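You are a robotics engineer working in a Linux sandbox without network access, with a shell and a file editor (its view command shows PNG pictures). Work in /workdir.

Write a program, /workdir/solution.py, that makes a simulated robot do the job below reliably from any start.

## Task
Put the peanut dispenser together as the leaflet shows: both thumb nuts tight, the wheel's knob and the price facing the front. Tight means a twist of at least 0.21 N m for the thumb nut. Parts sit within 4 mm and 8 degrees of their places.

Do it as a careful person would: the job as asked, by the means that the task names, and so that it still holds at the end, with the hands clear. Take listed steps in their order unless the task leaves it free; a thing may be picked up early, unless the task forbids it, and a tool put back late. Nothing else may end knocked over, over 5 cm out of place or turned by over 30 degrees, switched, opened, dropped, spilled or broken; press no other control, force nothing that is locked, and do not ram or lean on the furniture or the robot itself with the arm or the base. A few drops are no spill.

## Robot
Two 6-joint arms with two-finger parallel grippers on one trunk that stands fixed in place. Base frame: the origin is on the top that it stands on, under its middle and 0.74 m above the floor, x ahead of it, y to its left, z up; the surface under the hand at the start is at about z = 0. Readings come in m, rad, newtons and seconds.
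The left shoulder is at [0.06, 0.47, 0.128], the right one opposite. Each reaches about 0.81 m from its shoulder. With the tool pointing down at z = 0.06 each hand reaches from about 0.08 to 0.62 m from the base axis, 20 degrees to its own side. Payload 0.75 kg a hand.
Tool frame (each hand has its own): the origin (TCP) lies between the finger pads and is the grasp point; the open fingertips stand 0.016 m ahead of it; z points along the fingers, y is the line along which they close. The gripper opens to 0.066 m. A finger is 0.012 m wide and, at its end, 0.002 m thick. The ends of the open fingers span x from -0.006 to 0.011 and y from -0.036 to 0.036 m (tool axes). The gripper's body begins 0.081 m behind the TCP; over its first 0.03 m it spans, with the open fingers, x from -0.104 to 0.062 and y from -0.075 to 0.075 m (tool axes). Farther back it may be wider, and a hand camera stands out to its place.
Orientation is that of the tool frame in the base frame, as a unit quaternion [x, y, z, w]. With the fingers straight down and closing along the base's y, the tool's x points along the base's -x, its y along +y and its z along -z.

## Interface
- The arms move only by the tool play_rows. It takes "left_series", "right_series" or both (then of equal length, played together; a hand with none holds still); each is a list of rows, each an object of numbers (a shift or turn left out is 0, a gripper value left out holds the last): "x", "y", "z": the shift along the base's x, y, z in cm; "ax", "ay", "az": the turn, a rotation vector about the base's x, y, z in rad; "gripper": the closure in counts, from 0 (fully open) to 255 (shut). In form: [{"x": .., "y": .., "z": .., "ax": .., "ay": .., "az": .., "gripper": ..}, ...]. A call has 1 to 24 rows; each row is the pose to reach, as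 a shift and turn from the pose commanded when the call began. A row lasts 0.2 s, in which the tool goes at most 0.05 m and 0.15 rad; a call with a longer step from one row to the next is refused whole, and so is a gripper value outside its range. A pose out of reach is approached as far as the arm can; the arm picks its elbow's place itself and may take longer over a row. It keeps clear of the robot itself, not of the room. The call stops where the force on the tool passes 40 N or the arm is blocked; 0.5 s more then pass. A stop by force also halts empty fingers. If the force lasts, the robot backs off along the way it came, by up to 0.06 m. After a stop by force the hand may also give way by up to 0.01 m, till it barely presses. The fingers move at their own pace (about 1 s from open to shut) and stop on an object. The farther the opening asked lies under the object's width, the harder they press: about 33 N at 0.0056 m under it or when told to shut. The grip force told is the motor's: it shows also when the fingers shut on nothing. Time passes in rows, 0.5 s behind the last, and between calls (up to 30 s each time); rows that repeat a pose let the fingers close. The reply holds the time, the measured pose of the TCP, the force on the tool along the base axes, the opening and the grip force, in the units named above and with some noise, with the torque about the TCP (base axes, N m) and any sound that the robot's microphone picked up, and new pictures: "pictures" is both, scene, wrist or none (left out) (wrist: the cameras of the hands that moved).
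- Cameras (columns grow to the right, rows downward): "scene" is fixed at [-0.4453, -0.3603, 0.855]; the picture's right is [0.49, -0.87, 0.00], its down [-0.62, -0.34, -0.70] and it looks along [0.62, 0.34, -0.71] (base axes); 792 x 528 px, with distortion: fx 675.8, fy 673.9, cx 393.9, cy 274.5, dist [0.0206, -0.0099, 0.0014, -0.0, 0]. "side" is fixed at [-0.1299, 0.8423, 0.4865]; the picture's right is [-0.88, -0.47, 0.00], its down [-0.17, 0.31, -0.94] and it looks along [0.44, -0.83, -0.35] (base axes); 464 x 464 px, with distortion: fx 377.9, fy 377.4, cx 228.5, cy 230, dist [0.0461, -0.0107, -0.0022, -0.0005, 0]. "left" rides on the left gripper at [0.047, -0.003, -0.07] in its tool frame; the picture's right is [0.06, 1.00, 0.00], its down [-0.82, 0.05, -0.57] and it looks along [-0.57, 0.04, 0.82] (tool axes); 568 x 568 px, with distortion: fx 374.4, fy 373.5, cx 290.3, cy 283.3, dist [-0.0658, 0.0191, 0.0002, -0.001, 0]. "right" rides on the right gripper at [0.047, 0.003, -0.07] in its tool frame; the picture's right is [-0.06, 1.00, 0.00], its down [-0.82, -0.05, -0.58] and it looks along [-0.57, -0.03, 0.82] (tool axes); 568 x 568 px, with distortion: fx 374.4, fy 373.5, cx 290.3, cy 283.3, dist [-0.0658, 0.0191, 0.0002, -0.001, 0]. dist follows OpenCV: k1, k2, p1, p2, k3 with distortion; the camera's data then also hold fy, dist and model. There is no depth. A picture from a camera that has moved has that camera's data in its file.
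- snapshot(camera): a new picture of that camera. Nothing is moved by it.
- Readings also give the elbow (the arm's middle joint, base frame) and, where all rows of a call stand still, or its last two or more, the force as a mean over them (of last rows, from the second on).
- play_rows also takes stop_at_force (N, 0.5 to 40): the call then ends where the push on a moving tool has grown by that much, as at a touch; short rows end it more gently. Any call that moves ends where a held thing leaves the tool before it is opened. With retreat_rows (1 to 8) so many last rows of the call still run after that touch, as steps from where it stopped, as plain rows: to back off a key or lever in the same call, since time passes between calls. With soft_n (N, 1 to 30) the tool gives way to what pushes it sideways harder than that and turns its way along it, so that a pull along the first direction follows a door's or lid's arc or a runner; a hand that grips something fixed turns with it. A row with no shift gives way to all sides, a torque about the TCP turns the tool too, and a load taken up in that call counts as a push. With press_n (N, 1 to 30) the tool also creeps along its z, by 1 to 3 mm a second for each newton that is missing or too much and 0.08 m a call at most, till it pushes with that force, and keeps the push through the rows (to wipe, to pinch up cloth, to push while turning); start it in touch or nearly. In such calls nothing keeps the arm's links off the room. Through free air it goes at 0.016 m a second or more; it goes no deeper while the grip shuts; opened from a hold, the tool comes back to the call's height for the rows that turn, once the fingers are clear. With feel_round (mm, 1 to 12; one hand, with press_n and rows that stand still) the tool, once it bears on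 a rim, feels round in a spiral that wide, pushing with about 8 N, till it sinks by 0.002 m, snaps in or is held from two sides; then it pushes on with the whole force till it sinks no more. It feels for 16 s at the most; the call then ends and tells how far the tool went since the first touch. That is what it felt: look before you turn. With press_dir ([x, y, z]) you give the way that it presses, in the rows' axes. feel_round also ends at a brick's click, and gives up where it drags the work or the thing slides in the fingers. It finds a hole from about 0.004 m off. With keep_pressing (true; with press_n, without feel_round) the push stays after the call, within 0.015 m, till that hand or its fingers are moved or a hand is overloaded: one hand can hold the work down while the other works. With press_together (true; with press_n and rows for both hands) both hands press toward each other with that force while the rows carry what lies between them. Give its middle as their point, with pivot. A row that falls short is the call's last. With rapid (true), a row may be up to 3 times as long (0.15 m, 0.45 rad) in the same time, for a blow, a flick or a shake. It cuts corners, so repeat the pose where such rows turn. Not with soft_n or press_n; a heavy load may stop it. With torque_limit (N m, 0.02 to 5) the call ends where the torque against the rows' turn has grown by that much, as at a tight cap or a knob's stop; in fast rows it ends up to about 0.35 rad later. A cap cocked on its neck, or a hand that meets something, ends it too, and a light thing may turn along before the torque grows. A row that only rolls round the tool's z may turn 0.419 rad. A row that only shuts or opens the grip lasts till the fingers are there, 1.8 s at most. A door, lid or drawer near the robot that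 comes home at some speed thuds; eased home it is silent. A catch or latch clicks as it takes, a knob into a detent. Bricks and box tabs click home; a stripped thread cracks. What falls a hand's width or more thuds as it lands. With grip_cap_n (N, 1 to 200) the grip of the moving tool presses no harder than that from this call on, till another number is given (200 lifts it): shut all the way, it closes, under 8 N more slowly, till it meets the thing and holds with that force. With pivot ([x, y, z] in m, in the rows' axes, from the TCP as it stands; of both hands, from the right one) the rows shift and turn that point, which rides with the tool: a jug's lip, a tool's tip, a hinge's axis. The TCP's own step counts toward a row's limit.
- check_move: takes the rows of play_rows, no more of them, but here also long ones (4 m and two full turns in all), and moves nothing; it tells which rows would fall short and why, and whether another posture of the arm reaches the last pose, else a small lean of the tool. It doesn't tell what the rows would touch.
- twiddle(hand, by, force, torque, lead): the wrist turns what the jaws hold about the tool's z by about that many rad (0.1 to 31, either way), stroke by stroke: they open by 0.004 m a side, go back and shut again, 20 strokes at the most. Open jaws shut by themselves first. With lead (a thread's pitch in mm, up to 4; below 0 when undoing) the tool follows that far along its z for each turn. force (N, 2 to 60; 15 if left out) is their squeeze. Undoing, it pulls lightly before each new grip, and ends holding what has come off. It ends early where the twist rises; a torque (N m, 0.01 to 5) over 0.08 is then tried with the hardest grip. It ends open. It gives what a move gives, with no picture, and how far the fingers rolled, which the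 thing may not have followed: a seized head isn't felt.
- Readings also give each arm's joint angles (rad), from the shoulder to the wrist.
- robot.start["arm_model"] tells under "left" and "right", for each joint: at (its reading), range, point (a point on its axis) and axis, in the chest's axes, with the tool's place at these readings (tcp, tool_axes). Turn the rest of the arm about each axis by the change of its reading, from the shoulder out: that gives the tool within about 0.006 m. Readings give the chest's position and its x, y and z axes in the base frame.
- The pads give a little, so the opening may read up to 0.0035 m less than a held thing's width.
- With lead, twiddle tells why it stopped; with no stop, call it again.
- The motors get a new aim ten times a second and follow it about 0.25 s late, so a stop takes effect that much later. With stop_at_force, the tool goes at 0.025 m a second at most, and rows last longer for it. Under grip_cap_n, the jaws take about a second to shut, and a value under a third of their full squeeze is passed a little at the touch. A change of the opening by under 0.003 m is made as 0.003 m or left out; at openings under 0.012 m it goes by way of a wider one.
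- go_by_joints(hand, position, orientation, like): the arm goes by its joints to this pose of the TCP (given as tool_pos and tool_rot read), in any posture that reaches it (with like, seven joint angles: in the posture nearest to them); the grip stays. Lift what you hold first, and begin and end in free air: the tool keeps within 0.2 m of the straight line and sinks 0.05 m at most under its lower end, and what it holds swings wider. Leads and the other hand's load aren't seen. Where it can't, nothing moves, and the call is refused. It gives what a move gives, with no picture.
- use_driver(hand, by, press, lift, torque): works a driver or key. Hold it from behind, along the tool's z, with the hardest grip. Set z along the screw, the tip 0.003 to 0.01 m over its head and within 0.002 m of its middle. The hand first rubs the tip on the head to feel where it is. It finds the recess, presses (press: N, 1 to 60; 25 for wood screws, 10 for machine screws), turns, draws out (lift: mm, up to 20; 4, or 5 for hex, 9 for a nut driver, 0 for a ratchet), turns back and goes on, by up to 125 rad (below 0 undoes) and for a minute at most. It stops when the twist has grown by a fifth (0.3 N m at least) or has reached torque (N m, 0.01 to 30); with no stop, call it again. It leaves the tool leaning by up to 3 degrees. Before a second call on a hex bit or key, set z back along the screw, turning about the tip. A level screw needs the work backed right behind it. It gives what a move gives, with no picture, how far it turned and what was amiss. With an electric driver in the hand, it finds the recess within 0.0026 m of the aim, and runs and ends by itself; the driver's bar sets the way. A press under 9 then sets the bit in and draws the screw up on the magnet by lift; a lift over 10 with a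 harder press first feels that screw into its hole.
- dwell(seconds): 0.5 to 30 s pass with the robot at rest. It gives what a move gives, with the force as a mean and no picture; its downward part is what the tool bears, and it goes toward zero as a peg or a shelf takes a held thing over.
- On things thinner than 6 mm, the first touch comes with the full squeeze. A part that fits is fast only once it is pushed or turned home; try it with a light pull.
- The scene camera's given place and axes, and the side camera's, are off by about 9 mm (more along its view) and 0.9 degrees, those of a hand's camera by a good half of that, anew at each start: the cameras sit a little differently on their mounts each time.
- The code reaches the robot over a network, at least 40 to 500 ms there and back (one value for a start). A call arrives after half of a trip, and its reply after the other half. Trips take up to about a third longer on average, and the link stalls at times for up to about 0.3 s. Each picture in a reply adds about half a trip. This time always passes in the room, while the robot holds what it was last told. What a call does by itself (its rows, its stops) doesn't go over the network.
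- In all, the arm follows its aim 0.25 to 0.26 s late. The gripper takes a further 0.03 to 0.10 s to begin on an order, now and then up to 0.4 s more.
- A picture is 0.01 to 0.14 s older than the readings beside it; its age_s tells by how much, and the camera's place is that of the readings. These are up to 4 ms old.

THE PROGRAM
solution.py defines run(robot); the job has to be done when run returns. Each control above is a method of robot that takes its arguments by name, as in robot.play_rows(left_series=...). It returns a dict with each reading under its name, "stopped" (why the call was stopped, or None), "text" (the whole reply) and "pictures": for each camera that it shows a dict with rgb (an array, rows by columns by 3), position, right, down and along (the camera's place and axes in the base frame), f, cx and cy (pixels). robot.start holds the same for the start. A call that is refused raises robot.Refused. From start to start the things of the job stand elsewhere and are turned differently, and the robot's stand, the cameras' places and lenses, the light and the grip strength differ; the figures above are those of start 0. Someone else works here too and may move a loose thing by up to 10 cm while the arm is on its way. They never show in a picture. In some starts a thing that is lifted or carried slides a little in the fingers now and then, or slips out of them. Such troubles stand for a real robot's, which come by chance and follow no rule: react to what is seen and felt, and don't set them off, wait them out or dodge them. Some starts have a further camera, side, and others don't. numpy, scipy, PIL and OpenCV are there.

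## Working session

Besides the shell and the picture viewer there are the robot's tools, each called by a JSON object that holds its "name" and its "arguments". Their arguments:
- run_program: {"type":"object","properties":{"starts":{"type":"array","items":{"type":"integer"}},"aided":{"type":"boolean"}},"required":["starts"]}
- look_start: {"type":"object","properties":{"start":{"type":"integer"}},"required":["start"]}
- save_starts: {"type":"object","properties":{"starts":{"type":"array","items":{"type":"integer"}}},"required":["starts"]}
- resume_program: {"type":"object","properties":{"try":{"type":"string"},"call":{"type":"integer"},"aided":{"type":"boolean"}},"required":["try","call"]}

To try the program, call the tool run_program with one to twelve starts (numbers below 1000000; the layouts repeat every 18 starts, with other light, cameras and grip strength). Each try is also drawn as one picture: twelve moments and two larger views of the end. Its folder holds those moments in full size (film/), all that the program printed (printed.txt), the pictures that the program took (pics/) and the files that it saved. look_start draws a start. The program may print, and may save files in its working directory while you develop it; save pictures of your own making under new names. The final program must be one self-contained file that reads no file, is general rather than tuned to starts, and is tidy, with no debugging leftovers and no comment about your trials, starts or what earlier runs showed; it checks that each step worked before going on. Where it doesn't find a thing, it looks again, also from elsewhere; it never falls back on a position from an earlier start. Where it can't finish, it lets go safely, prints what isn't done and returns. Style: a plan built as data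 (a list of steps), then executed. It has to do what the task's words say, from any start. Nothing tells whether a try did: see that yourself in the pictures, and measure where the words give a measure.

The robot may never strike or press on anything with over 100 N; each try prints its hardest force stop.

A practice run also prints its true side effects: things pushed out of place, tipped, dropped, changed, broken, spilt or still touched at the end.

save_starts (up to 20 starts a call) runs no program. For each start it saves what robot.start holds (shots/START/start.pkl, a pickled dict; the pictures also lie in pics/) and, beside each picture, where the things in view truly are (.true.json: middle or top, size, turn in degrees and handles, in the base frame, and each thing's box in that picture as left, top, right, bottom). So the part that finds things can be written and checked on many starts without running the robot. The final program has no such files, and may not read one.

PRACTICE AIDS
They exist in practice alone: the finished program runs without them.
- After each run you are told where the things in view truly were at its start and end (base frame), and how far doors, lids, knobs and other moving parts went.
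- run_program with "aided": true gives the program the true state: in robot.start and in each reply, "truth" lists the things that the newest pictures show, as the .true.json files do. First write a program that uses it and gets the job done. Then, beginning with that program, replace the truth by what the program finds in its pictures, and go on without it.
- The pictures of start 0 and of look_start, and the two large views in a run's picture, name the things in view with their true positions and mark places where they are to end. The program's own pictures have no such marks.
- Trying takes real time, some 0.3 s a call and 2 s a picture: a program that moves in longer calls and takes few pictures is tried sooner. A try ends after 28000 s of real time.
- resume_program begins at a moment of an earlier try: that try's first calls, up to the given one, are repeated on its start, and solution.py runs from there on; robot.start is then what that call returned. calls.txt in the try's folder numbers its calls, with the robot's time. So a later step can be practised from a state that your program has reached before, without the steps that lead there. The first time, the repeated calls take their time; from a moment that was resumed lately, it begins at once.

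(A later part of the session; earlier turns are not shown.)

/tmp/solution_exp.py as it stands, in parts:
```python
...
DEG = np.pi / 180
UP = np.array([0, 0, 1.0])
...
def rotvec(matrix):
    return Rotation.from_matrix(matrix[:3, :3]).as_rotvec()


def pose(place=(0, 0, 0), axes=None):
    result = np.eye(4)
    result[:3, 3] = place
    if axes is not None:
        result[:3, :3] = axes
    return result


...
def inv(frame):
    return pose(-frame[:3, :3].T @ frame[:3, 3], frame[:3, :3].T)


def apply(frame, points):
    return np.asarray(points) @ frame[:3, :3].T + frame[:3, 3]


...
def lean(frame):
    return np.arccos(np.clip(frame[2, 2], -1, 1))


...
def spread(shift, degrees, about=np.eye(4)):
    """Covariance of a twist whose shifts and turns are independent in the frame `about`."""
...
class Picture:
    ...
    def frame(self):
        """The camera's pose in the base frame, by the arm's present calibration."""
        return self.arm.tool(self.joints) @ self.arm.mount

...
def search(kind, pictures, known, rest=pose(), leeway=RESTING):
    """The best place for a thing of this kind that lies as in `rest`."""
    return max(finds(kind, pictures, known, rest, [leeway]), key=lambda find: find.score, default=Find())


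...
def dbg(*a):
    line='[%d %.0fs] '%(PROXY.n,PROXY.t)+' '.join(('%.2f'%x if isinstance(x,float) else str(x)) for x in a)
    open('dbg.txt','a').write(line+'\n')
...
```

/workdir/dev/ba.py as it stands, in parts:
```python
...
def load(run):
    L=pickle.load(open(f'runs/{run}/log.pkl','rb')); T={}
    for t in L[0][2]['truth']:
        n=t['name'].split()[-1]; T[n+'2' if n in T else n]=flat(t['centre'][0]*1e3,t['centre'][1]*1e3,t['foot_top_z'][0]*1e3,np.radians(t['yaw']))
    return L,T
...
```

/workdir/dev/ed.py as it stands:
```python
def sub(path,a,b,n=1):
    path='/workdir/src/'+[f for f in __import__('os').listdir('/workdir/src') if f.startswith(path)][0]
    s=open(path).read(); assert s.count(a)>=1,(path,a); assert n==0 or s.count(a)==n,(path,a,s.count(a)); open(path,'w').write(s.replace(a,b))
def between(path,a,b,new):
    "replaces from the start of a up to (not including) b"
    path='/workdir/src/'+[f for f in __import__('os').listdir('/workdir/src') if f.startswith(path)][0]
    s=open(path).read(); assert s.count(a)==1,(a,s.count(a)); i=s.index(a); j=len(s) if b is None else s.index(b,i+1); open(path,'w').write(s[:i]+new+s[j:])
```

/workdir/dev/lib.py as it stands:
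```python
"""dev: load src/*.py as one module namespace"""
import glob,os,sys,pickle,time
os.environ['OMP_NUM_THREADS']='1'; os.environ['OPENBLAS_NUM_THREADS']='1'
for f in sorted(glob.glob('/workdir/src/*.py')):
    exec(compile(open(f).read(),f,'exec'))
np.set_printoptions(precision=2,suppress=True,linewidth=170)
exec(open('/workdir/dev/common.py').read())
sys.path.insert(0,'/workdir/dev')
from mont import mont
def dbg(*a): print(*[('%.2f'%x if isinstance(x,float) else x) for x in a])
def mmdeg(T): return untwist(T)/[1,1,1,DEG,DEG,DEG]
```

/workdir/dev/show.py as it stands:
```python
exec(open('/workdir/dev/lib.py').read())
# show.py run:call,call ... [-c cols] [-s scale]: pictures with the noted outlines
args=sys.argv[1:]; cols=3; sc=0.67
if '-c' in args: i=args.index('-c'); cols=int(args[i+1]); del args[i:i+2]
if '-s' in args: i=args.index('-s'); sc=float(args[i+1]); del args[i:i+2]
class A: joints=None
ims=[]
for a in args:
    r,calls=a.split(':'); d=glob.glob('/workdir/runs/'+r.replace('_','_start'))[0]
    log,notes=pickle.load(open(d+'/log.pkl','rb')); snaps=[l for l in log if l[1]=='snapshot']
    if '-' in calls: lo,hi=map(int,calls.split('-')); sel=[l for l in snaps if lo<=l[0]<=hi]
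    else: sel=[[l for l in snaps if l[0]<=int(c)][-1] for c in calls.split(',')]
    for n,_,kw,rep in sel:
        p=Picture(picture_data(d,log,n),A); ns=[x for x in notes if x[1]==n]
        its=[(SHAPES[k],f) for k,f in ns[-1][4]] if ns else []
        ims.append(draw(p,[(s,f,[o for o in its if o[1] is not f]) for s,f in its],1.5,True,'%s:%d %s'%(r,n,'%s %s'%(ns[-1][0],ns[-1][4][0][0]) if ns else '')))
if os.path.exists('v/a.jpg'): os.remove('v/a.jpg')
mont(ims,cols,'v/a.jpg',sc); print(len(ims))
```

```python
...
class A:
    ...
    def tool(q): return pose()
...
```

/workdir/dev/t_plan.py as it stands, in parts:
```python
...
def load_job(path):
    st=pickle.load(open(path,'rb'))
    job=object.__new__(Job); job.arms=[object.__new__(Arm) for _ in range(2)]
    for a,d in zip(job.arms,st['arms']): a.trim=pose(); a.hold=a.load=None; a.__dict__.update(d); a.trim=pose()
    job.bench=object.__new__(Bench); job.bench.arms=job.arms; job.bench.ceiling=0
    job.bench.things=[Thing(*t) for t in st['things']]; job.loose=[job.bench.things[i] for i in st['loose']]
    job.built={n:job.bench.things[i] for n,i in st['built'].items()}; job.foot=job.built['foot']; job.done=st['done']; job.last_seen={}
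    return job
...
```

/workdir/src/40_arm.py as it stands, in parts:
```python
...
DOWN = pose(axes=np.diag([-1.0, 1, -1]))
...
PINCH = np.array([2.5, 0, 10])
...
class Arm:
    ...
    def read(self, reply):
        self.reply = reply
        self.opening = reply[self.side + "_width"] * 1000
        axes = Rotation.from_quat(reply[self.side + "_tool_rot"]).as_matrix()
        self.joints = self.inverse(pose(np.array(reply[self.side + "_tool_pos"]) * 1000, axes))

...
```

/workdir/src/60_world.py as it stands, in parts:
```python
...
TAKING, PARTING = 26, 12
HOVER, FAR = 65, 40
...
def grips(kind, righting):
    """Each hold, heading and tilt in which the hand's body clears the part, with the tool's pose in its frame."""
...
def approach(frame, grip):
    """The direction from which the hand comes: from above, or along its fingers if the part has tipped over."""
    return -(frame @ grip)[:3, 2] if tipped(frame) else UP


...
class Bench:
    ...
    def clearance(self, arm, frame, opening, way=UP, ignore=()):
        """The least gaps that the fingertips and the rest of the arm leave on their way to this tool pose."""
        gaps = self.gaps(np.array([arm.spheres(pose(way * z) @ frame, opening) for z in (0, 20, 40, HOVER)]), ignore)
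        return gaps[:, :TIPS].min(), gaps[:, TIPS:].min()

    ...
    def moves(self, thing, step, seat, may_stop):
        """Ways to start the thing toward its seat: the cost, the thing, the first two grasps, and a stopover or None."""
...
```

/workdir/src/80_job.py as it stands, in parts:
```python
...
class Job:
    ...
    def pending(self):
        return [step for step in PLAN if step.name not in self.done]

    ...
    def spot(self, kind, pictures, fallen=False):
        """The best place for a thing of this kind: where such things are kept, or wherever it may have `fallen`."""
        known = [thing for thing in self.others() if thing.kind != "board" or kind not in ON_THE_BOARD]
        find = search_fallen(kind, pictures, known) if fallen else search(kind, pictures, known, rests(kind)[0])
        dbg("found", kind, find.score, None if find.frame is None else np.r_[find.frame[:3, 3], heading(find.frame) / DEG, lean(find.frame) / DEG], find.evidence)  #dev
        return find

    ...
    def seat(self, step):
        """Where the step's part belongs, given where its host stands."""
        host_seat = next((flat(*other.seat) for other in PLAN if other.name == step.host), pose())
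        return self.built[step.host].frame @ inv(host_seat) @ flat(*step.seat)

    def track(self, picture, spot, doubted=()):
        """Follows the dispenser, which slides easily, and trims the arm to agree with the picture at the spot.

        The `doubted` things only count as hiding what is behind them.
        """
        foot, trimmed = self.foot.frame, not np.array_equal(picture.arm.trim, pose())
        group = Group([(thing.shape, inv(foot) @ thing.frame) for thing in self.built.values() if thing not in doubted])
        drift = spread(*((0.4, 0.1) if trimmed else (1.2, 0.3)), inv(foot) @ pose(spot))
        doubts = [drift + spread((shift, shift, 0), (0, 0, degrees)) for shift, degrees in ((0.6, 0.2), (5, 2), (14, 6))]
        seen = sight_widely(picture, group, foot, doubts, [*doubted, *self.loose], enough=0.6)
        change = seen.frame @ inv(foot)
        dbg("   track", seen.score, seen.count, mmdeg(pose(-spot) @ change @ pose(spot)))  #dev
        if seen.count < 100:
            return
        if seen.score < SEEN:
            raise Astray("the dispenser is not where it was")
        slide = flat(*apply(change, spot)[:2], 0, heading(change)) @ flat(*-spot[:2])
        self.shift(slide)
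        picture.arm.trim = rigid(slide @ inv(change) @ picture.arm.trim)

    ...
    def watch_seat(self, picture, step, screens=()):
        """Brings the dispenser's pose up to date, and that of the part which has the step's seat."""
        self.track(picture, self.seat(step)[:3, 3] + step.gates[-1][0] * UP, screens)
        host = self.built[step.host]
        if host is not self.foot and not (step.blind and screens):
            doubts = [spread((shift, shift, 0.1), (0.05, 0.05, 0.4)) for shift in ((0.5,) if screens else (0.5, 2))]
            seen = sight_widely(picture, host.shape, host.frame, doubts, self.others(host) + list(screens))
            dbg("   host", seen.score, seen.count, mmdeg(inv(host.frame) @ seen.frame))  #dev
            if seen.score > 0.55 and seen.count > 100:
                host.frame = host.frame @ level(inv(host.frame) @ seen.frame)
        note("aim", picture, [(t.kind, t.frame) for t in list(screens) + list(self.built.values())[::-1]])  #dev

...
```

View /workdir/v/a.jpg

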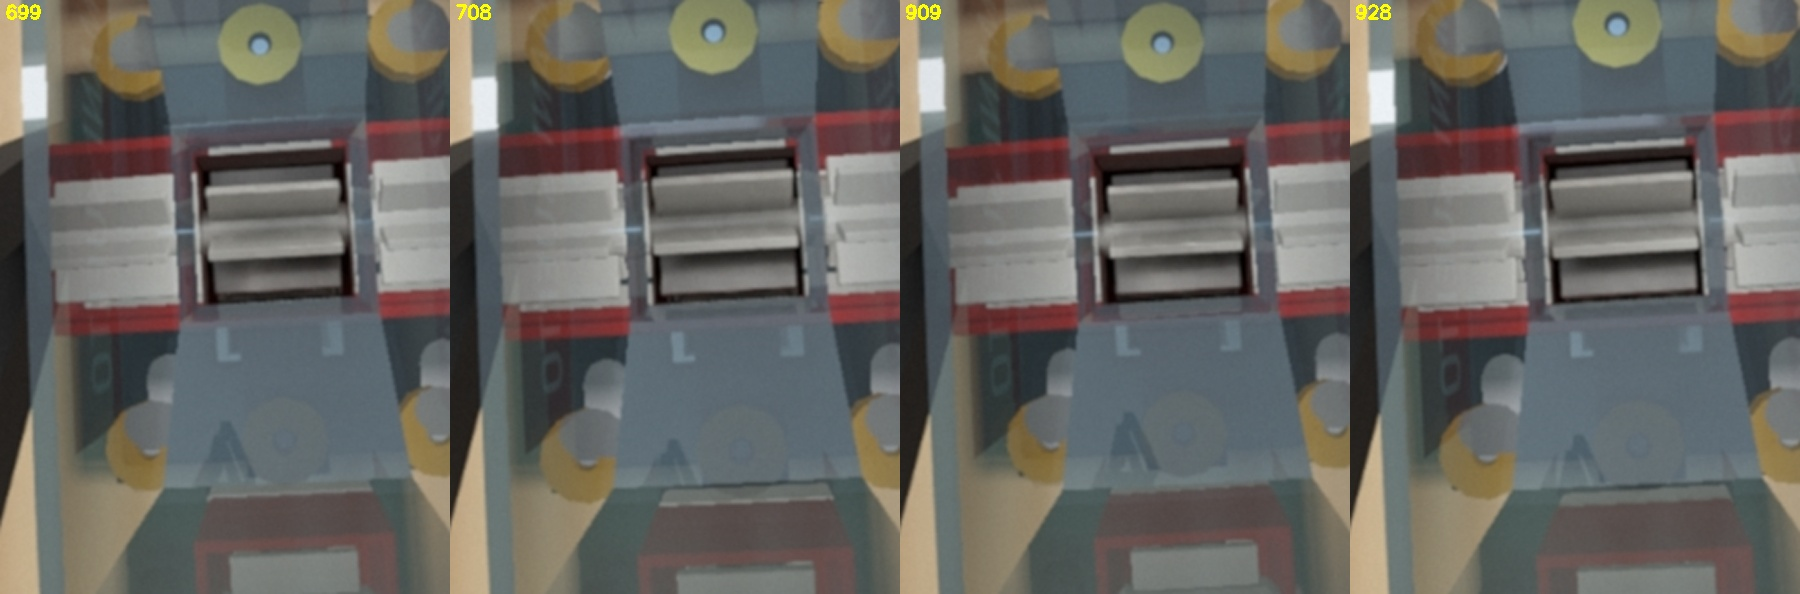

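```bash
cd /workdir && cat > /tmp/p.py <<'EOF'
exec(open('/workdir/dev/t_plan.py').read().split("if __name__")[0])
np.set_printoptions(precision=1,suppress=True,linewidth=200)
def path(run,ck,a,b):
    job=load_job('runs/%s/ck%d.pkl'%(run,ck)); moves=[m for m in pickle.load(open('runs/%s/moves.pkl'%run,'rb')) if a<=m[0]<=b]
    arm=[x for x in job.arms if x.side==moves[0][1]][0]; seat=job.seat(job.pending[0])
    T0=arm.tool(moves[0][2])
    print('tool in seat',(inv(seat)@T0)[:3,3],(inv(seat)@T0)[:3,2])
    for m in moves:
        T=arm.tool(m[5]); 
        d=lambda T:(seat[:3,:3].T@(apply(T,PINCH)-apply(T0,PINCH)))
        print(m[0],'pinch',d(T),'rot',seat[:3,:3].T@rotvec(T@inv(T0))/DEG,'aims',[d(arm.tool(q))-d(arm.tool(m[3])) for q in m[4]][:6],m[7])
path('031_start100',8,707,713)
path('031_start100',10,927,933)
EOF
python /tmp/p.py
```

```text
tool in seat [ 5.1 -0.9 96. ] [-0.6  0.  -0.8]
707 pinch [-0.3  0.  -0.1] rot [ 0.1 -0.   0.1] aims [array([ 0.7, -0.7,  4.7]), array([-0.2,  0.2, -1.6]), array([-0.2,  0.2, -1.6])] [-1.1, -1.2, 6.1]
709 pinch [-0.1  0.2 -0.1] rot [-0.1  0.1  0. ] aims [array([ 2.1, -0.3, 12.2]), array([ 2.1, -0.3, 12.2])] [6.2, 5.4, 3.4]
710 pinch [ 0.2  0.1 -0.5] rot [ 0.2 -0.1  0.2] aims [array([0., 0., 0.]), array([0., 0., 0.]), array([0., 0., 0.]), array([0., 0., 0.])] [7.2, 5.8, 2.3]
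711 pinch [ 0.5 -0.9 10.1] rot [0.3 0.3 0.5] aims [array([ 1.2,  0.7, 10. ]), array([ 1.6,  0.2, 20.4]), array([ 1.6,  0.2, 20.4])] [-0.2, 0.5, -5.9]
712 pinch [-0.2  0.2 26.3] rot [0.3 0.2 0.1] aims [array([ -3.2,  -0.5, -11.8]), array([-3.3,  0.3,  2.6]), array([-3.3,  0.3,  2.6])] [-7.1, -7.6, -5.8]
713 pinch [ 0.5 -1.6 64.4] rot [0.3 0.1 0.2] aims [array([-0.3, -0.1,  1.1]), array([-0.5,  0. , 14. ]), array([-0.1, -0.1, 26.6]), array([ 0.9, -0.5, 39.1]), array([ 0.9, -0.5, 39.1])] [-8.2, -7.5, -7.8]
tool in seat [ 6.3 -0.9 95.1] [-0.6 -0.  -0.8]
927 pinch [-0.2  0.1 -0. ] rot [-0.2  0.2 -0. ] aims [array([-0.1,  0.1,  4.8]), array([-0.5,  0.4, -1.6]), array([-0.5,  0.4, -1.6])] [1.6, 1.2, 7.7]
929 pinch [-0.2 -0.1  0.1] rot [-0.1  0.2  0.1] aims [array([ 1.4,  0.8, 14.6]), array([ 1.4,  0.8, 14.6])] [4.9, 4.1, 1.6]
930 pinch [-0.5 -0.4  0.1] rot [-0.2  0.3  0.2] aims [array([0., 0., 0.]), array([0., 0., 0.]), array([0., 0., 0.]), array([0., 0., 0.])] [5.4, 5.3, 2.4]
931 pinch [ 0.  -0.9 12. ] rot [0.  0.6 0.3] aims [array([ 1.5,  1.9, 10.8]), array([ 1.9,  1.4, 21.2]), array([ 1.9,  1.4, 21.2])] [-0.7, -0.3, -4.9]
932 pinch [-0.2 -0.9 26.8] rot [-0.8  0.8 -0.2] aims [array([ -2.3,   1.6, -11.1]), array([-2.5,  1.8,  2. ]), array([-2.5,  1.8,  2. ])] [-8.4, -8.2, -5.3]
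933 pinch [-0.2 -1.1 63. ] rot [-0.2  0.1  0.1] aims [array([-1.4, -2.8,  0.6]), array([-1.8, -2.8, 13.5]), array([-1.7, -3. , 26.3]), array([-1. , -3.4, 38.8]), array([-1. , -3.4, 38.8])] [-7.3, -7.8, -6.1]
```

```bash
cd /workdir && cat > /tmp/z.py <<'EOF'
import glob,re,numpy as np
np.set_printoptions(precision=1,suppress=True,linewidth=200)
def vec(s): return np.array([float(x) for x in re.search(r'\[([-0-9. e]+)\]\s*$',s).group(1).split()])
for kind in ('hopper','lid'):
    R=[]
    for d in sorted(glob.glob('runs/029_*')+glob.glob('runs/03*')):
        L=open(d+'/dbg.txt').read().splitlines(); on=False
        for l in L:
            if 'FETCH '+kind in l and l.endswith('None'): on=True; tr=[]; ats=[]; held=False; info=l.split('FETCH')[1].split('[')[0]
            elif on and 'gripped' in l: held=True
            elif on and held and ' track ' in l: tr.append(vec(l)); sc=l.split()[3:5]
            elif on and held and '   at ' in l: ats.append(vec(l)); n=len(tr)
            elif on and ('placed' in l or 'TROUBLE' in l or 'FETCH' in l):
                on=False
                if 'placed' in l and ats:
                    t=np.array(tr[:n]); R.append((t[:,2].sum(),ats[-1][2],t[0,2],t[:,0].sum(),t[:,1].sum(),*ats[-1][:2]))
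                    if abs(t[:,2].sum())>2 or abs(ats[-1][2])>2: print(d,info,'dz',t[:,2],'at',ats[-1][:3])
    R=np.array(R); print(kind,len(R),'sum dz mean/std',R[:,0].mean().round(2),R[:,0].std().round(2),'at z',R[:,1].mean().round(2),R[:,1].std().round(2),'without',(R[:,0]+R[:,1]).mean().round(2),(R[:,0]+R[:,1]).std().round(2),'corr',np.corrcoef(R[:,0],R[:,1])[0,1].round(2))
EOF
python /tmp/z.py
```

```text
runs/029_start84  hopper hopper right tilt 20  dz [ 0.2  0.3  0.5 -0.7  0.7  0.6  0.2 -0.4  0.3  0.1  0.3 -0.1  0.4  0.1 -0.1  0.   0.4] at [ 6.8  1.  -1.3]
runs/030_start87  hopper hopper right tilt 30  dz [0.2 0.8 2. ] at [-0.1  0.3 -2.7]
runs/031_start100  hopper hopper right tilt 40  dz [3.  0.7 0.2] at [-3.  -0.3 -3. ]
hopper 35 sum dz mean/std 0.68 0.97 at z -0.01 1.02 without 0.67 0.37 corr -0.93
lid 34 sum dz mean/std 0.03 0.23 at z -0.03 0.48 without 0.01 0.39 corr -0.59
```

```bash
cd /workdir && cat >> /tmp/z.py <<'EOF'
    dx,dy=-R[:,4],R[:,3]
    print(' at xy with',R[:,5:7].mean(0),R[:,5:7].std(0).round(2).tolist(),'without',np.mean([R[:,5]+dx,R[:,6]+dy],1),np.std([R[:,5]+dx,R[:,6]+dy],1).round(2).tolist())
    print(np.c_[R[:,5],R[:,5]+dx,R[:,6],R[:,6]+dy].T)
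EOF
python /tmp/z.py | grep -v "^runs"; sed -n 60,177p src/30_vision.py
```

```text
hopper 35 sum dz mean/std 0.68 0.97 at z -0.01 1.02 without 0.67 0.37 corr -0.93
 at xy with [-0.3  0.5] [1.41, 0.57] without [-0.9  0.4] [0.62, 0.97]
[[-1.  -0.2  1.2 -0.5 -0.7  0.4  0.1 -0.9 -0.2 -0.5 -0.2  6.8  0.1 -1.7 -0.1  0.1 -0.3 -1.1 -0.9 -0.1 -0.5 -1.  -0.3 -1.1 -3.   0.1 -0.6  0.9 -0.4 -0.8 -0.5 -0.5  0.3 -1.1 -0.8]
 [-1.2 -0.  -0.7 -1.5 -1.   0.7 -1.7 -0.6 -1.5 -1.2 -1.  -1.1 -0.5 -0.8 -1.6 -0.8 -0.9 -1.5 -2.  -1.8 -1.6 -0.3 -0.5 -0.8 -1.  -0.7 -0.8  0.5 -1.2 -0.4 -0.7 -1.  -0.  -1.  -2.1]
 [ 0.8  0.3 -0.3  0.2  1.1  0.9  0.4 -0.3  1.2 -0.4  1.1  1.   1.1  0.4  0.3  1.1  1.4 -0.1  1.4  0.6  0.6  1.2 -0.  -0.2 -0.3 -0.2  0.8  0.7  0.2  0.1  1.7  0.   0.8  0.6  0.1]
 [ 2.8 -0.5  0.2 -0.2  0.4 -0.8  1.   0.1  1.7 -1.1  0.4  2.4  1.9  0.7  0.6 -0.1  1.6  0.2  1.3 -0.6  0.3  1.1  0.9 -1.3 -1.  -0.3  0.  -0.1 -0.1  0.1  1.1  1.6  0.9 -0.6 -0.1]]
lid 34 sum dz mean/std 0.03 0.23 at z -0.03 0.48 without 0.01 0.39 corr -0.59
 at xy with [-0.8 -0. ] [0.85, 0.68] without [-0.7  0.1] [0.96, 0.64]
[[ 0.  -0.6 -0.8 -1.4 -1.7 -2.  -0.5 -1.7 -1.6 -1.4 -0.8 -1.2  0.8  0.9 -1.9 -0.4 -0.  -1.3  0.8 -1.   0.1 -1.8 -2.  -1.1 -0.7 -0.6  0.  -1.6  0.5 -1.4 -0.6 -1.7  0.5 -1. ]
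 [-0.  -0.6 -0.8 -1.4 -1.7 -2.  -0.5 -1.7 -0.8 -1.  -0.8 -1.2  2.1  0.9 -0.1 -0.4 -0.  -1.7  0.7 -1.   0.1  0.2 -2.  -1.9 -1.7 -0.6  0.4 -1.6  0.5 -1.4 -0.6 -1.8  0.5 -1. ]
 [-0.4 -0.4  0.1 -0.1  1.4  0.  -0.2  1.4  0.9 -0.5 -1.1  0.6 -1.2 -0.2 -0.1 -0.8 -0.4  0.3 -0.8 -0.8 -1.2 -0.3  0.5  0.1 -0.8  0.8  0.6 -0.1  0.5  0.2  1.1  0.  -0.6  0. ]
 [-0.8 -0.4  0.1 -0.1  1.4  0.  -0.2  1.4  0.4 -0.   0.5  0.6  0.9 -0.2 -0.3 -0.8 -0.4  0.7  0.1 -0.8 -1.2 -0.8  0.5  0.2  0.2  0.8  0.6 -0.1  0.5  0.2  1.1  0.8 -0.6  0. ]]
    def steps(self, pixels, normals, reach, count, yellow):
        """Along each normal, the offsets and the strengths of the strongest steps in colour."""
        def sample(image, along=0, across=0):
            shifted = spots + (along * normals + across * normals[:, ::-1] * (1, -1))[:, None]
            return cv2.remap(image, shifted.astype(np.float32), None, cv2.INTER_LINEAR, borderMode=cv2.BORDER_REPLICATE)

        offsets = np.arange(-reach - 1.5, reach + 1.6, 0.5)
        spots = pixels[:, None] + offsets[:, None] * normals[:, None]
        tones = sum(sample(self.tone, across=k) for k in range(-2, 3)) / 5
        slope = norm(tones[:, 4:] - tones[:, :-4] + tones[:, 3:-1] - tones[:, 1:-3], axis=2) / 3
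        before, here, after = slope[:, :-2], slope[:, 1:-1], slope[:, 2:]
        strength = ((here >= before) & (here > after) & self.shows(spots[:, 3:-3])) * here ** 2 / (here ** 2 + 25)
        if yellow:
            strength *= abs(sample(self.yellowness, 3) - sample(self.yellowness, -3))[:, 3:-3]
        exact = offsets[3:-3] + 0.25 * (before - after) / np.minimum(before - 2 * here + after, -1e-6)
        best = np.argsort(-strength, axis=1)[:, :count]
        return np.take_along_axis(exact, best, 1), np.take_along_axis(strength, best, 1)


class Group:
    """Shapes at fixed poses to each other, fitted as one."""

    yellow = False

    def __init__(self, members):
        self.members = members

    def edges(self, eye):
        found = []
        for shape, frame in self.members:
            points, tangents = shape.edges(apply(inv(frame), eye))
            points, tangents = apply(frame, points), tangents @ frame[:3, :3].T
            others = [member for member in self.members if member[1] is not frame]
            seen = ~hidden(points, eye, others, -0.8)
            found.append(np.c_[points, tangents][seen])
        found = np.concatenate(found)
        return found[:, :3], found[:, 3:]


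def hidden(points, eye, screens, margin):
    result = np.zeros(len(points), bool)
    for shape, frame in screens:
        result |= shape.hides(apply(inv(frame), points), apply(inv(frame), eye), margin)
    return result


def outline(picture, shape, frame, screens=(), most=900):
    """A shape's visible edge points with their pixels and normals; poses are in the camera's frame."""
    points, tangents = shape.edges(inv(frame)[:3, 3])
    placed = apply(frame, points)
    pixels = picture.project(placed)
    ways = picture.project(placed + tangents @ frame[:3, :3].T) - pixels
    lengths = norm(ways, axis=1)
    index = np.flatnonzero(picture.shows(pixels) & (placed[:, 2] > 15) & (lengths * placed[:, 2] > 0.3 * picture.focal[0]))
    index = index[~hidden(placed[index], np.zeros(3), screens, 0.8)]
    index = index[::1 + len(index) // most]
    return points[index], pixels[index], ways[index, ::-1] * (-1, 1) / lengths[index, None]


@dataclass
class Fit:
    frame: np.ndarray
    doubt: np.ndarray
    score: float = 0.0
    count: int = 0


def fit(picture, shape, guess, doubt, screens=()):
    """Moves a shape from a guessed pose in the camera's frame till its edges lie on the picture's.

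    Many starts are drawn from the guess's covariance `doubt`, and the best one is polished. The
    score is the share of the visible edge points that meet a clear step in colour.
    """
    frame, prior = guess, np.linalg.inv(doubt)
    for width, starts, most in ((1.0, 64, 260), (0.1, 32, 320), (0.0, 1, 900)):
        points, pixels, normals = outline(picture, shape, frame, screens, most)
        if len(points) < 12:
            return Fit(guess, doubt)
        placed = apply(frame, points)
        pull = np.c_[normals, -(normals * placed[:, :2]).sum(1) / placed[:, 2]] * picture.focal[0] / placed[:, 2:]
        pull = pull @ frame[:3, :3]
        slopes = np.c_[pull, np.cross(points, pull)]
        squares = (slopes[:, :, None] * slopes[:, None]).reshape(-1, 36)
        scatter = np.sqrt(((slopes @ doubt) * slopes).sum(1).mean() * width)
        reach = int(np.clip(2.5 * scatter, 4, 50))
        offsets, strengths = picture.steps(pixels, normals, reach, 6 if width else 3, shape.yellow)
        moves = RANDOM.multivariate_normal(np.zeros(6), doubt * width, starts, check_valid="ignore")
        moves[0] = 0
        moved = untwist(inv(guess) @ frame)
        for blur in np.geomspace(max(1.2, 0.4 * scatter), 0.8, 10):
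            misses = offsets - (moves @ slopes.T)[..., None]
            votes = strengths * np.exp(-0.5 * (misses / blur) ** 2)
            total = votes.sum(2)
            weights = total / (total + 0.15) * min(1, 150 / len(points)) / blur ** 2
            certainty = (weights @ squares).reshape(-1, 6, 6) + prior
            drive = (weights * (votes * misses).sum(2) / (total + 1e-9)) @ slopes - (moves + moved) @ prior
            moves = moves + np.linalg.solve(certainty, drive[..., None])[..., 0]
        scores = votes.max(2).mean(1)
        best = np.argmax(scores - 0.004 * (((moves + moved) @ prior) * (moves + moved)).sum(1))
        frame = frame @ twist(moves[best])
    return Fit(frame, np.linalg.inv(certainty[best]), float(scores[best]), len(points))


def fit_fingers(picture, guess, opening):
    """Finds the tool frame in a hand camera's frame from the dark outline of the open fingers."""
    fingers = Fingers(opening)
    points, pixels, normals = outline(picture, fingers, guess)
    cores = picture.project(apply(guess, np.sign(points[:, 1:2]) * (0, opening / 2 + 8, 0) + (5, 0, -10)))
    inward = normals * np.sign(((cores - pixels) * normals).sum(1))[:, None]
    dark = (cv2.GaussianBlur(picture.rgb.max(2), (0, 0), 1) < 75).astype(np.float32)
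    shifts = box(np.arange(-18, 18.1, 1.5), np.arange(-18, 18.1, 1.5), np.arange(-18, 18.1, 2))
    spots = picture.project(apply(guess, points[::2]) + shifts[:, None])
    contrast = sum(np.sign(k) * cv2.remap(dark, (spots + k * inward[::2]).astype(np.float32), None, cv2.INTER_LINEAR)
                   for k in (-9, -4, 4, 9))
    guess = pose(shifts[contrast.mean(1).argmax()]) @ guess
    return fit(picture, fingers, guess, spread(2, 0.5))
```

```bash
cd /workdir && cat > /tmp/e.py <<'EOF'
exec(open('dev/ed.py').read())
sub('80','''    def track(self, picture, spot, doubted=()):
        """Follows the dispenser, which slides easily, and trims the arm to agree with the picture at the spot.

        The `doubted` things only count as hiding what is behind them.
        """''','''    def track(self, picture, spot, doubted=(), blind=False):
        """Follows the dispenser, which slides easily, and trims the arm to agree with the picture at the spot.

        The `doubted` things only count as hiding what is behind them. A `blind` view is too poor to trim by.
        """''')
sub('80','''spread(*((0.4, 0.1) if trimmed else (1.2, 0.3)), inv(foot) @ pose(spot))''','''spread(*((0.02, 0.01) if blind else (0.4, 0.1) if trimmed else (1.2, 0.3)), inv(foot) @ pose(spot))''')
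sub('80','''        self.track(picture, self.seat(step)[:3, 3] + step.gates[-1][0] * UP, screens)
        host = self.built[step.host]
        if host is not self.foot and not (step.blind and screens):''','''        host, blind = self.built[step.host], step.blind and bool(screens)
        self.track(picture, self.seat(step)[:3, 3] + step.gates[-1][0] * UP, screens, blind)
        if host is not self.foot and not blind:''')
EOF
python /tmp/e.py; grep -n "mast" src/*.py | cut -c1-200; cat > /tmp/q.py <<'EOF'
exec(open('/workdir/dev/t_plan.py').read().split("if __name__")[0])
np.set_printoptions(precision=1,suppress=True,linewidth=200)
job=load_job('runs/031_start99/ck9.pkl'); b=job.bench
nut=[t for t in job.loose if t.kind=='nut'][0]
print(nut.frame)
print([(t.kind,t.frame[:2,3].round()) for t in b.things])
for arm in job.arms:
  for hold,bearing,tilt,grip in grips('nut',True):
    tool=nut.frame@grip; slant=lean(tool@DOWN)/DEG
    if slant>62: continue
    way=approach(nut.frame,grip)
    ease=min(arm.ease(pose(s)@tool) for s in (0*UP,HOVER*UP,HOVER*way))
    if ease>0: print(arm.side,hold.point,bearing,tilt,'slant %.0f ease %.2f'%(slant,ease),np.array(b.clearance(arm,tool,hold.width+TAKING,way,[nut])))
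EOF
python /tmp/q.py; python dev/show.py 031_99:2345,2348,2351,2354,2357 -c 3
```

```text
src/20_shapes.py:201:    "mast": Shape([rod(51, 0, 42), rod(38, 42, 85), np.r_[ring(26, 70), ring(30, 600, -150)]], step=4),
src/60_world.py:89:        self.things = [Thing("mast", pose())]
[[-0.  -0.8 -0.6 77.8]
 [ 0.  -0.6  0.8 -9.6]
 [-1.   0.   0.  14.8]
 [ 0.   0.   0.   1. ]]
[('mast', array([0., 0.])), ('arm base', array([ 60., 470.])), ("arm's berth", array([ 60., 470.])), ('arm base', array([  60., -470.])), ("arm's berth", array([  60., -470.])), ('foot', array([328., -24.])), ('board', array([433., 254.])), ('plate', array([482., 255.])), ('case', array([ 612., -356.])), ('leaflet', array([660., 263.])), ('lid', array([ 216., -381.])), ('housing', array([478., -16.])), ('spout', array([ 210., -257.])), ('hopper', array([ 460., -304.])), ('wheel', array([ 346., -203.])), ('dish', array([337., -24.])), ('cup', array([339., -23.])), ('bridge', array([337., -24.])), ('nut', array([335.,  47.])), ('nut', array([ 78., -10.]))]
left (0, 0, 6) 0 -55 slant 35 ease 0.23 [ -8. -18.]
left (0, 0, 6) 0 -45 slant 45 ease 0.19 [ -8. -18.]
left (0, 0, 6) 0 -90 slant 0 ease 0.40 [ -8. -16.]
left (0, 0, 6) 60 -90 slant 60 ease 0.10 [-14.7 -12.7]
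left (0, 0, 6) 150 35 slant 60 ease 0.12 [ -8. -29.]
left (0, 0, 6) 150 45 slant 52 ease 0.38 [ -8. -29.]
left (0, 0, 6) 150 55 slant 45 ease 0.61 [ -8. -40.]
left (0, 0, 6) 150 90 slant 30 ease 0.30 [ -8.  -36.6]
left (0, 0, 6) 180 45 slant 45 ease 0.17 [ -8. -18.]
left (0, 0, 6) 180 55 slant 35 ease 0.23 [ -8. -18.]
left (0, 0, 6) 180 90 slant 0 ease 0.63 [ -8. -16.]
left (0, 0, 6) 210 90 slant 30 ease 0.54 [-5.4  5.5]
left (0, 0, 6) 210 125 slant 45 ease 0.23 [-6.  5.]
left (0, 0, 6) 240 90 slant 60 ease 0.09 [-14.7 -12.7]
left (0, 0, 6) 330 -55 slant 45 ease 0.61 [ -8.  -37.2]
left (0, 0, 6) 330 -45 slant 52 ease 0.40 [ -8.  -25.6]
left (0, 0, 6) 330 -35 slant 60 ease 0.14 [ -8. -18.]
left (0, 0, 6) 330 -90 slant 30 ease 0.29 [ -8.  -39.9]
left (0, 0, 10) 0 -55 slant 35 ease 0.23 [ -8. -18.]
left (0, 0, 10) 0 -45 slant 45 ease 0.18 [ -8. -18.]
left (0, 0, 10) 0 -90 slant 0 ease 0.40 [ -8. -16.]
left (0, 0, 10) 60 -90 slant 60 ease 0.09 [-14.7 -12.7]
left (0, 0, 10) 150 35 slant 60 ease 0.13 [ -8. -29.]
left (0, 0, 10) 150 45 slant 52 ease 0.38 [ -8. -29.]
left (0, 0, 10) 150 55 slant 45 ease 0.62 [ -8. -38.]
left (0, 0, 10) 150 90 slant 30 ease 0.31 [ -8.  -39.3]
left (0, 0, 10) 180 45 slant 45 ease 0.17 [ -8. -18.]
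left (0, 0, 10) 180 55 slant 35 ease 0.23 [ -8. -18.]
left (0, 0, 10) 180 90 slant 0 ease 0.64 [ -8. -16.]
left (0, 0, 10) 210 90 slant 30 ease 0.53 [-5.5  2.7]
left (0, 0, 10) 210 125 slant 45 ease 0.25 [-6.  5.]
left (0, 0, 10) 240 90 slant 60 ease 0.09 [-14.7 -12.7]
left (0, 0, 10) 330 -55 slant 45 ease 0.62 [ -8.  -33.6]
left (0, 0, 10) 330 -45 slant 52 ease 0.40 [ -8.  -22.2]
left (0, 0, 10) 330 -35 slant 60 ease 0.14 [ -8. -18.]
left (0, 0, 10) 330 -90 slant 30 ease 0.31 [ -8. -42.]
right (0, 0, 6) 0 -135 slant 45 ease 0.12 [-1.7  6.5]
right (0, 0, 6) 0 -125 slant 35 ease 0.31 [-2.3  0.2]
right (0, 0, 6) 0 -90 slant 0 ease 0.67 [ -8. -16.]
right (0, 0, 6) 30 -145 slant 60 ease 0.09 [-6.6 -6. ]
right (0, 0, 6) 30 -135 slant 52 ease 0.33 [-6.5 -0.2]
right (0, 0, 6) 30 -125 slant 45 ease 0.56 [-6.5  5. ]
right (0, 0, 6) 30 -90 slant 30 ease 0.26 [-5.4  5.5]
right (0, 0, 6) 120 90 slant 60 ease 0.12 [-14.7 -18. ]
right (0, 0, 6) 180 90 slant 0 ease 0.48 [ -8. -16.]
right (0, 0, 6) 180 125 slant 35 ease 0.31 [-2.3  0.2]
right (0, 0, 6) 180 135 slant 45 ease 0.15 [-2.   6.5]
right (0, 0, 6) 210 90 slant 30 ease 0.25 [-5.4  5.5]
right (0, 0, 6) 210 125 slant 45 ease 0.57 [-6.  5.]
right (0, 0, 6) 210 135 slant 52 ease 0.35 [-5.9 -0.2]
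right (0, 0, 6) 210 145 slant 60 ease 0.11 [-6.4 -9.6]
right (0, 0, 6) 300 -90 slant 60 ease 0.10 [-14.7 -16. ]
right (0, 0, 6) 330 -55 slant 45 ease 0.30 [ -8. -42.]
right (0, 0, 6) 330 -90 slant 30 ease 0.52 [ -8. -29.]
right (0, 0, 10) 0 -135 slant 45 ease 0.12 [-4.1  2.7]
right (0, 0, 10) 0 -125 slant 35 ease 0.31 [-5.5  0.2]
right (0, 0, 10) 0 -90 slant 0 ease 0.66 [ -8. -16.]
right (0, 0, 10) 30 -145 slant 60 ease 0.09 [-6.6 -6. ]
right (0, 0, 10) 30 -135 slant 52 ease 0.33 [-6.5 -0.2]
right (0, 0, 10) 30 -125 slant 45 ease 0.56 [-6.5  5. ]
right (0, 0, 10) 30 -90 slant 30 ease 0.25 [-5.5  2.7]
right (0, 0, 10) 120 90 slant 60 ease 0.13 [-14.7 -18. ]
right (0, 0, 10) 180 90 slant 0 ease 0.48 [ -8. -16.]
right (0, 0, 10) 180 125 slant 35 ease 0.31 [-5.9  0.2]
right (0, 0, 10) 180 135 slant 45 ease 0.15 [-4.1  2.7]
right (0, 0, 10) 210 90 slant 30 ease 0.24 [-5.5  2.7]
right (0, 0, 10) 210 125 slant 45 ease 0.57 [-6.  5.]
right (0, 0, 10) 210 135 slant 52 ease 0.35 [-5.9 -0.2]
right (0, 0, 10) 210 145 slant 60 ease 0.11 [-6.4 -9.6]
right (0, 0, 10) 300 -90 slant 60 ease 0.11 [-14.7 -16.1]
right (0, 0, 10) 330 -55 slant 45 ease 0.29 [ -8. -42.]
right (0, 0, 10) 330 -90 slant 30 ease 0.53 [ -8. -29.]
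5
```

View /workdir/v/a.jpg

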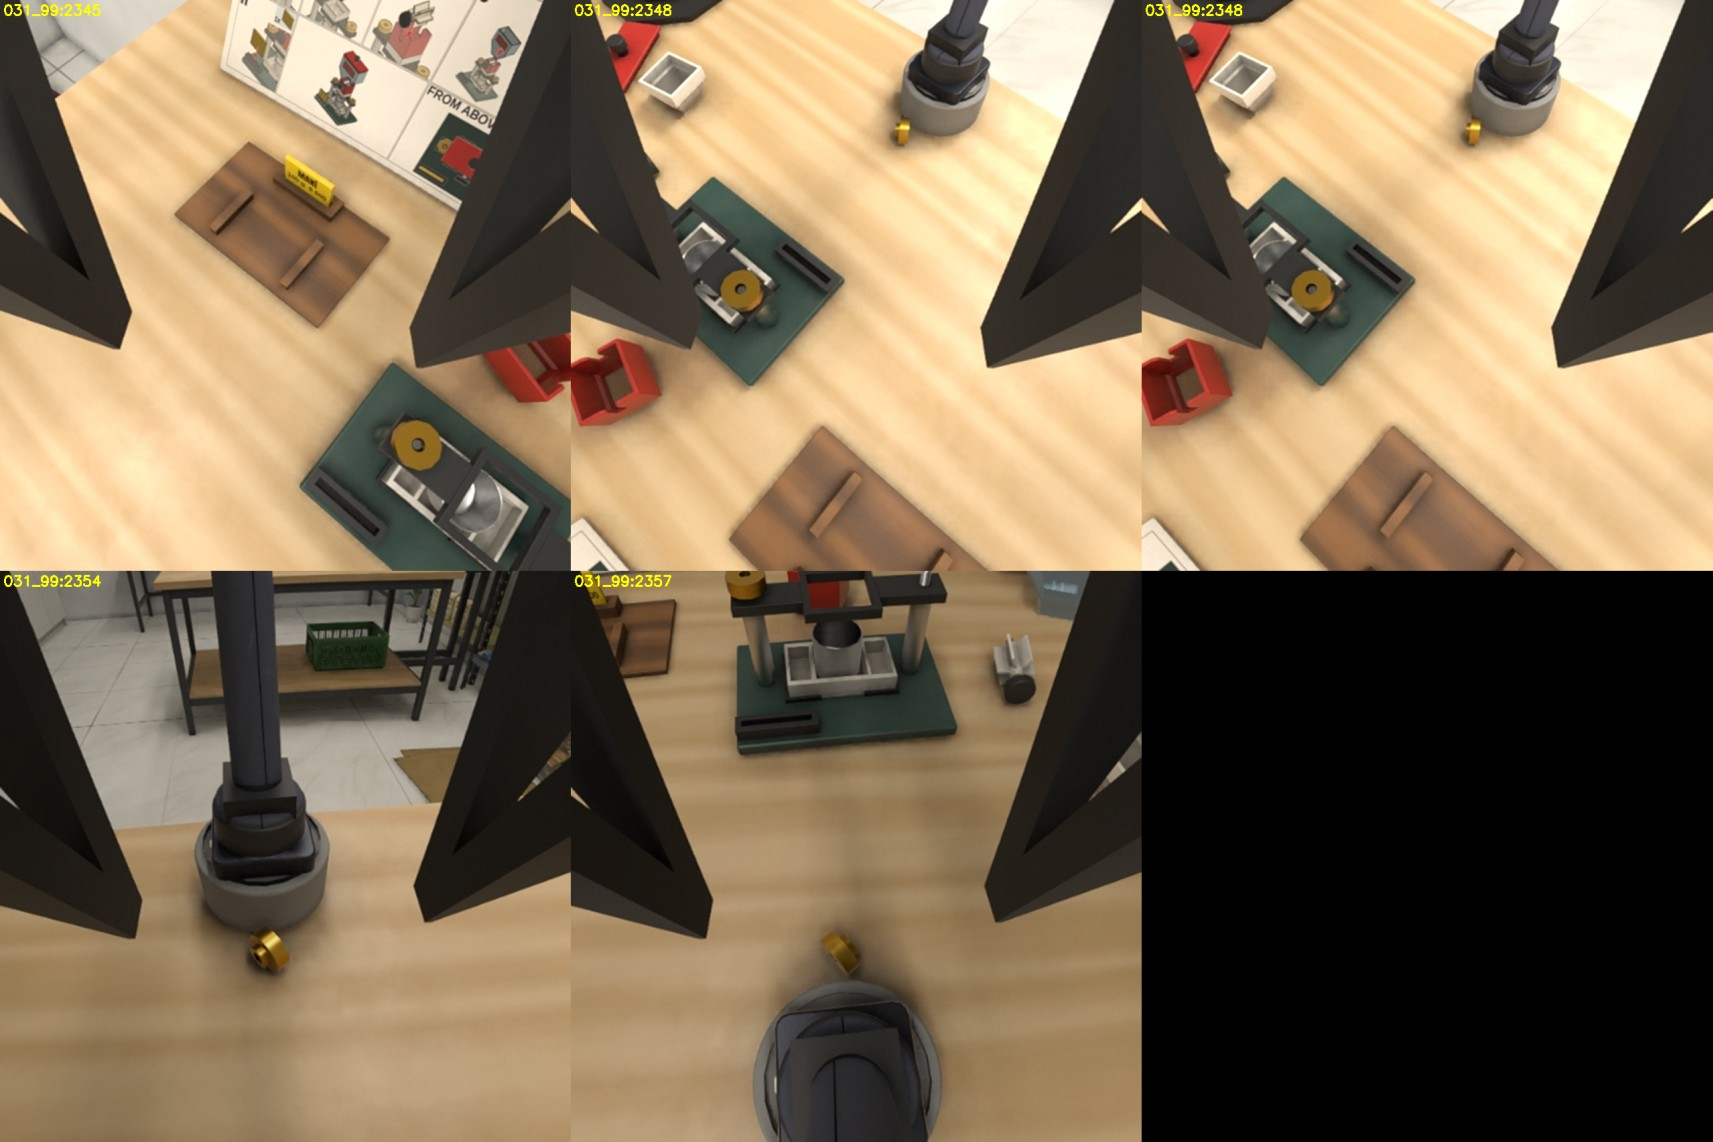

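```bash
cd /workdir && sed -n 150,227p src/20_shapes.py | cut -c1-170; cat dev/w_fall.py
```

```text
    return Shape(solids + walls(24.9, 24.9, 0, 8.5, 3.9))


def wheel_shape():
    """The axle runs along y, with the knob at its negative end."""
    rounds = [rod(14.3, -47.3, -38.3), rod(4, -38.3, 31.4), rod(7, -22.3, 22.3)]
    vanes = [apply(turn(y=k * 60 * DEG), box((-19, 19), (-19.2, 19.2), (-1.5, 1.5))) for k in range(3)]
    return Shape([solid + (0, 0, 17.2) for solid in [apply(turn(x=-90 * DEG), r) for r in rounds] + vanes])


def hopper_shape():
    profile = ((60, 108), (60, 48), (28, 16))
    faces = [np.array([(x * u, y * s, z) for x, z in profile for u in BOTH for y in (25, 28)]) for s in BOTH]
    ends = [np.array([((x - t) * s, y, z) for x, z in profile[k:k + 2] for t in (0, 3) for y in (-25, 25)])
            for s in BOTH for k in (0, 1)]
    labels = [np.array([(x, 28 * s, z) for x, z in ((-40, 63.7), (40, 63.7), (40, 91.4), (-40, 91.4))]) for s in BOTH]
    return Shape(faces + ends + walls(28, 28, 8, 16, 3.2) + walls(24.9, 24.9, 0, 8.5, 3.9), labels)


def lid_shape():
    return Shape([rounded(box((-61, 61), (-29, 29), (8, 12)), 1.2), box((-56, 56), (-24, 24), (0, 8)),
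                  rod(7.5, 12, 21.5), rod(11.4, 21.5, 33.2)])


def board_shape():
    rests = [box((41 * s, 51 * s), (-52, 8), (6, 18)) for s in BOTH]
    return Shape([box((-100, 100), (-62.5, 62.5), (0, 6)), box((-40, 40), (38, 57), (6, 18))] + rests)


def leaflet_shape():
    panel = apply(pose((125, -96.5, 0), rot((60 * DEG, 0, 0))), rect(50, 35, 0) + (0, 51, 0))
    return Shape([np.r_[rect(210, 96, 0), box((-210, 210), (57, 60), [265])]], [panel], step=4)


SHAPES = {
    "foot": foot_shape(),
    "dish": dish_shape(),
    "cup": Shape([np.r_[ring(21, 2), ring(22.5, 40)]], [ring(21.5, 40)]),
    "bridge": bridge_shape(),
    "nut": Shape([rod(14.8, 5, 15), rod(8, 0, 5)], [ring(4.1, 0), ring(4.1, 15)]),
    "spout": spout_shape(),
    "housing": housing_shape(),
    "wheel": wheel_shape(),
    "hopper": hopper_shape(),
    "lid": lid_shape(),
    "plate": Shape([rounded(box((-30, 30), (-3.1, 3.1), (0, 42)), 1.5)], step=(2, 0.2, 2), yellow=True),
    "board": board_shape(),
    "case": Shape([box((-100, 100), (-75, 75), (0, 130))], [rect(100, 24, 130)], step=4),
    "leaflet": leaflet_shape(),
    "arm base": Shape([rod(104, 0, 22), rod(66, 22, 160), box((-210, -60), (-50, 50), (0, 50))], step=4),
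    "arm's berth": Shape([rod(132, 0, 45), rod(92, 45, 200)], step=20),
    "mast": Shape([rod(51, 0, 42), rod(38, 42, 85), np.r_[ring(26, 70), ring(30, 600, -150)]], step=4),
}


class Fingers:
    """The two fingers in the tool frame at a given opening: their outline and the view they block."""

    OUTLINE = np.array([[(-2, 0, 16), (-17, 4.2, -26)], [(-2, 0, 16), (7.8, 0, 16)], [(7.8, 2, 16), (16.6, 19.8, -26)]])
    BODY = np.array([(-2, 0, 16), (7.8, 0, 16), (7.8, 2, 16), (-2, 2, 16), (-27, 7, -54), (-22, 28, -54),
                     (30, 5.6, -42), (20, 26.5, -42), (34, 7, -54), (33, 29, -50), (33, 7, -62), (33, 29, -62)])

    yellow = False

    def __init__(self, opening):
        self.opening = opening

    def side(self, points, sign):
        return (points + (0, self.opening / 2, 0)) * (1, sign, 1)

    def edges(self, eye):
        lines = np.concatenate([along(*self.side(ends, s), 1.2)[1:] for s in BOTH for ends in self.OUTLINE])
        return lines[:, :3], lines[:, 3:]

    def bodies(self):
        return [self.side(self.BODY, s) for s in BOTH]


# dev experiment: the whole job, with three parts let fall on purpose
rng=np.random.default_rng(int(time.time()*1000)%100000)
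FALLS=set(rng.choice(['cup','nut','spout','housing','wheel','hopper','lid','dish','bridge','hopper','spout'],3,replace=False).tolist())
plain_sweep=Arm.sweep
def sweep(self,q):
    far=norm((self.tool(q)-self.tool())[:3,3])
    if self.load and self.load.kind in FALLS and far>40:
        FALLS.discard(self.load.kind)
        share=min(1,rng.uniform(15,60)/far) if rng.random()<0.75 else rng.uniform(0.2,0.8)
        self.play([self.aim+(q-self.aim)*share],0.5,closure=0,rest=2)
        dbg('FELL',self.load.kind,carried(self).frame[:3,3])
        raise Stop('let fall')
    plain_sweep(self,q)
Arm.sweep=sweep
RESUME=None
real_run=run
def run(robot):
    global PROXY, Job
    robot=PROXY=Proxy(robot)
    try:
        if RESUME:
            job=restore(robot,RESUME); job.survey=lambda:None; Job=lambda robot:job
        real_run(robot)
        dbg('END','real %.0fs'%(time.time()-robot.t0),'cpu %.0fs'%time.process_time())
    except Exception as e:
        import traceback; dbg(traceback.format_exc()); print('CRASHED',repr(e))
    finally: robot.save()
```

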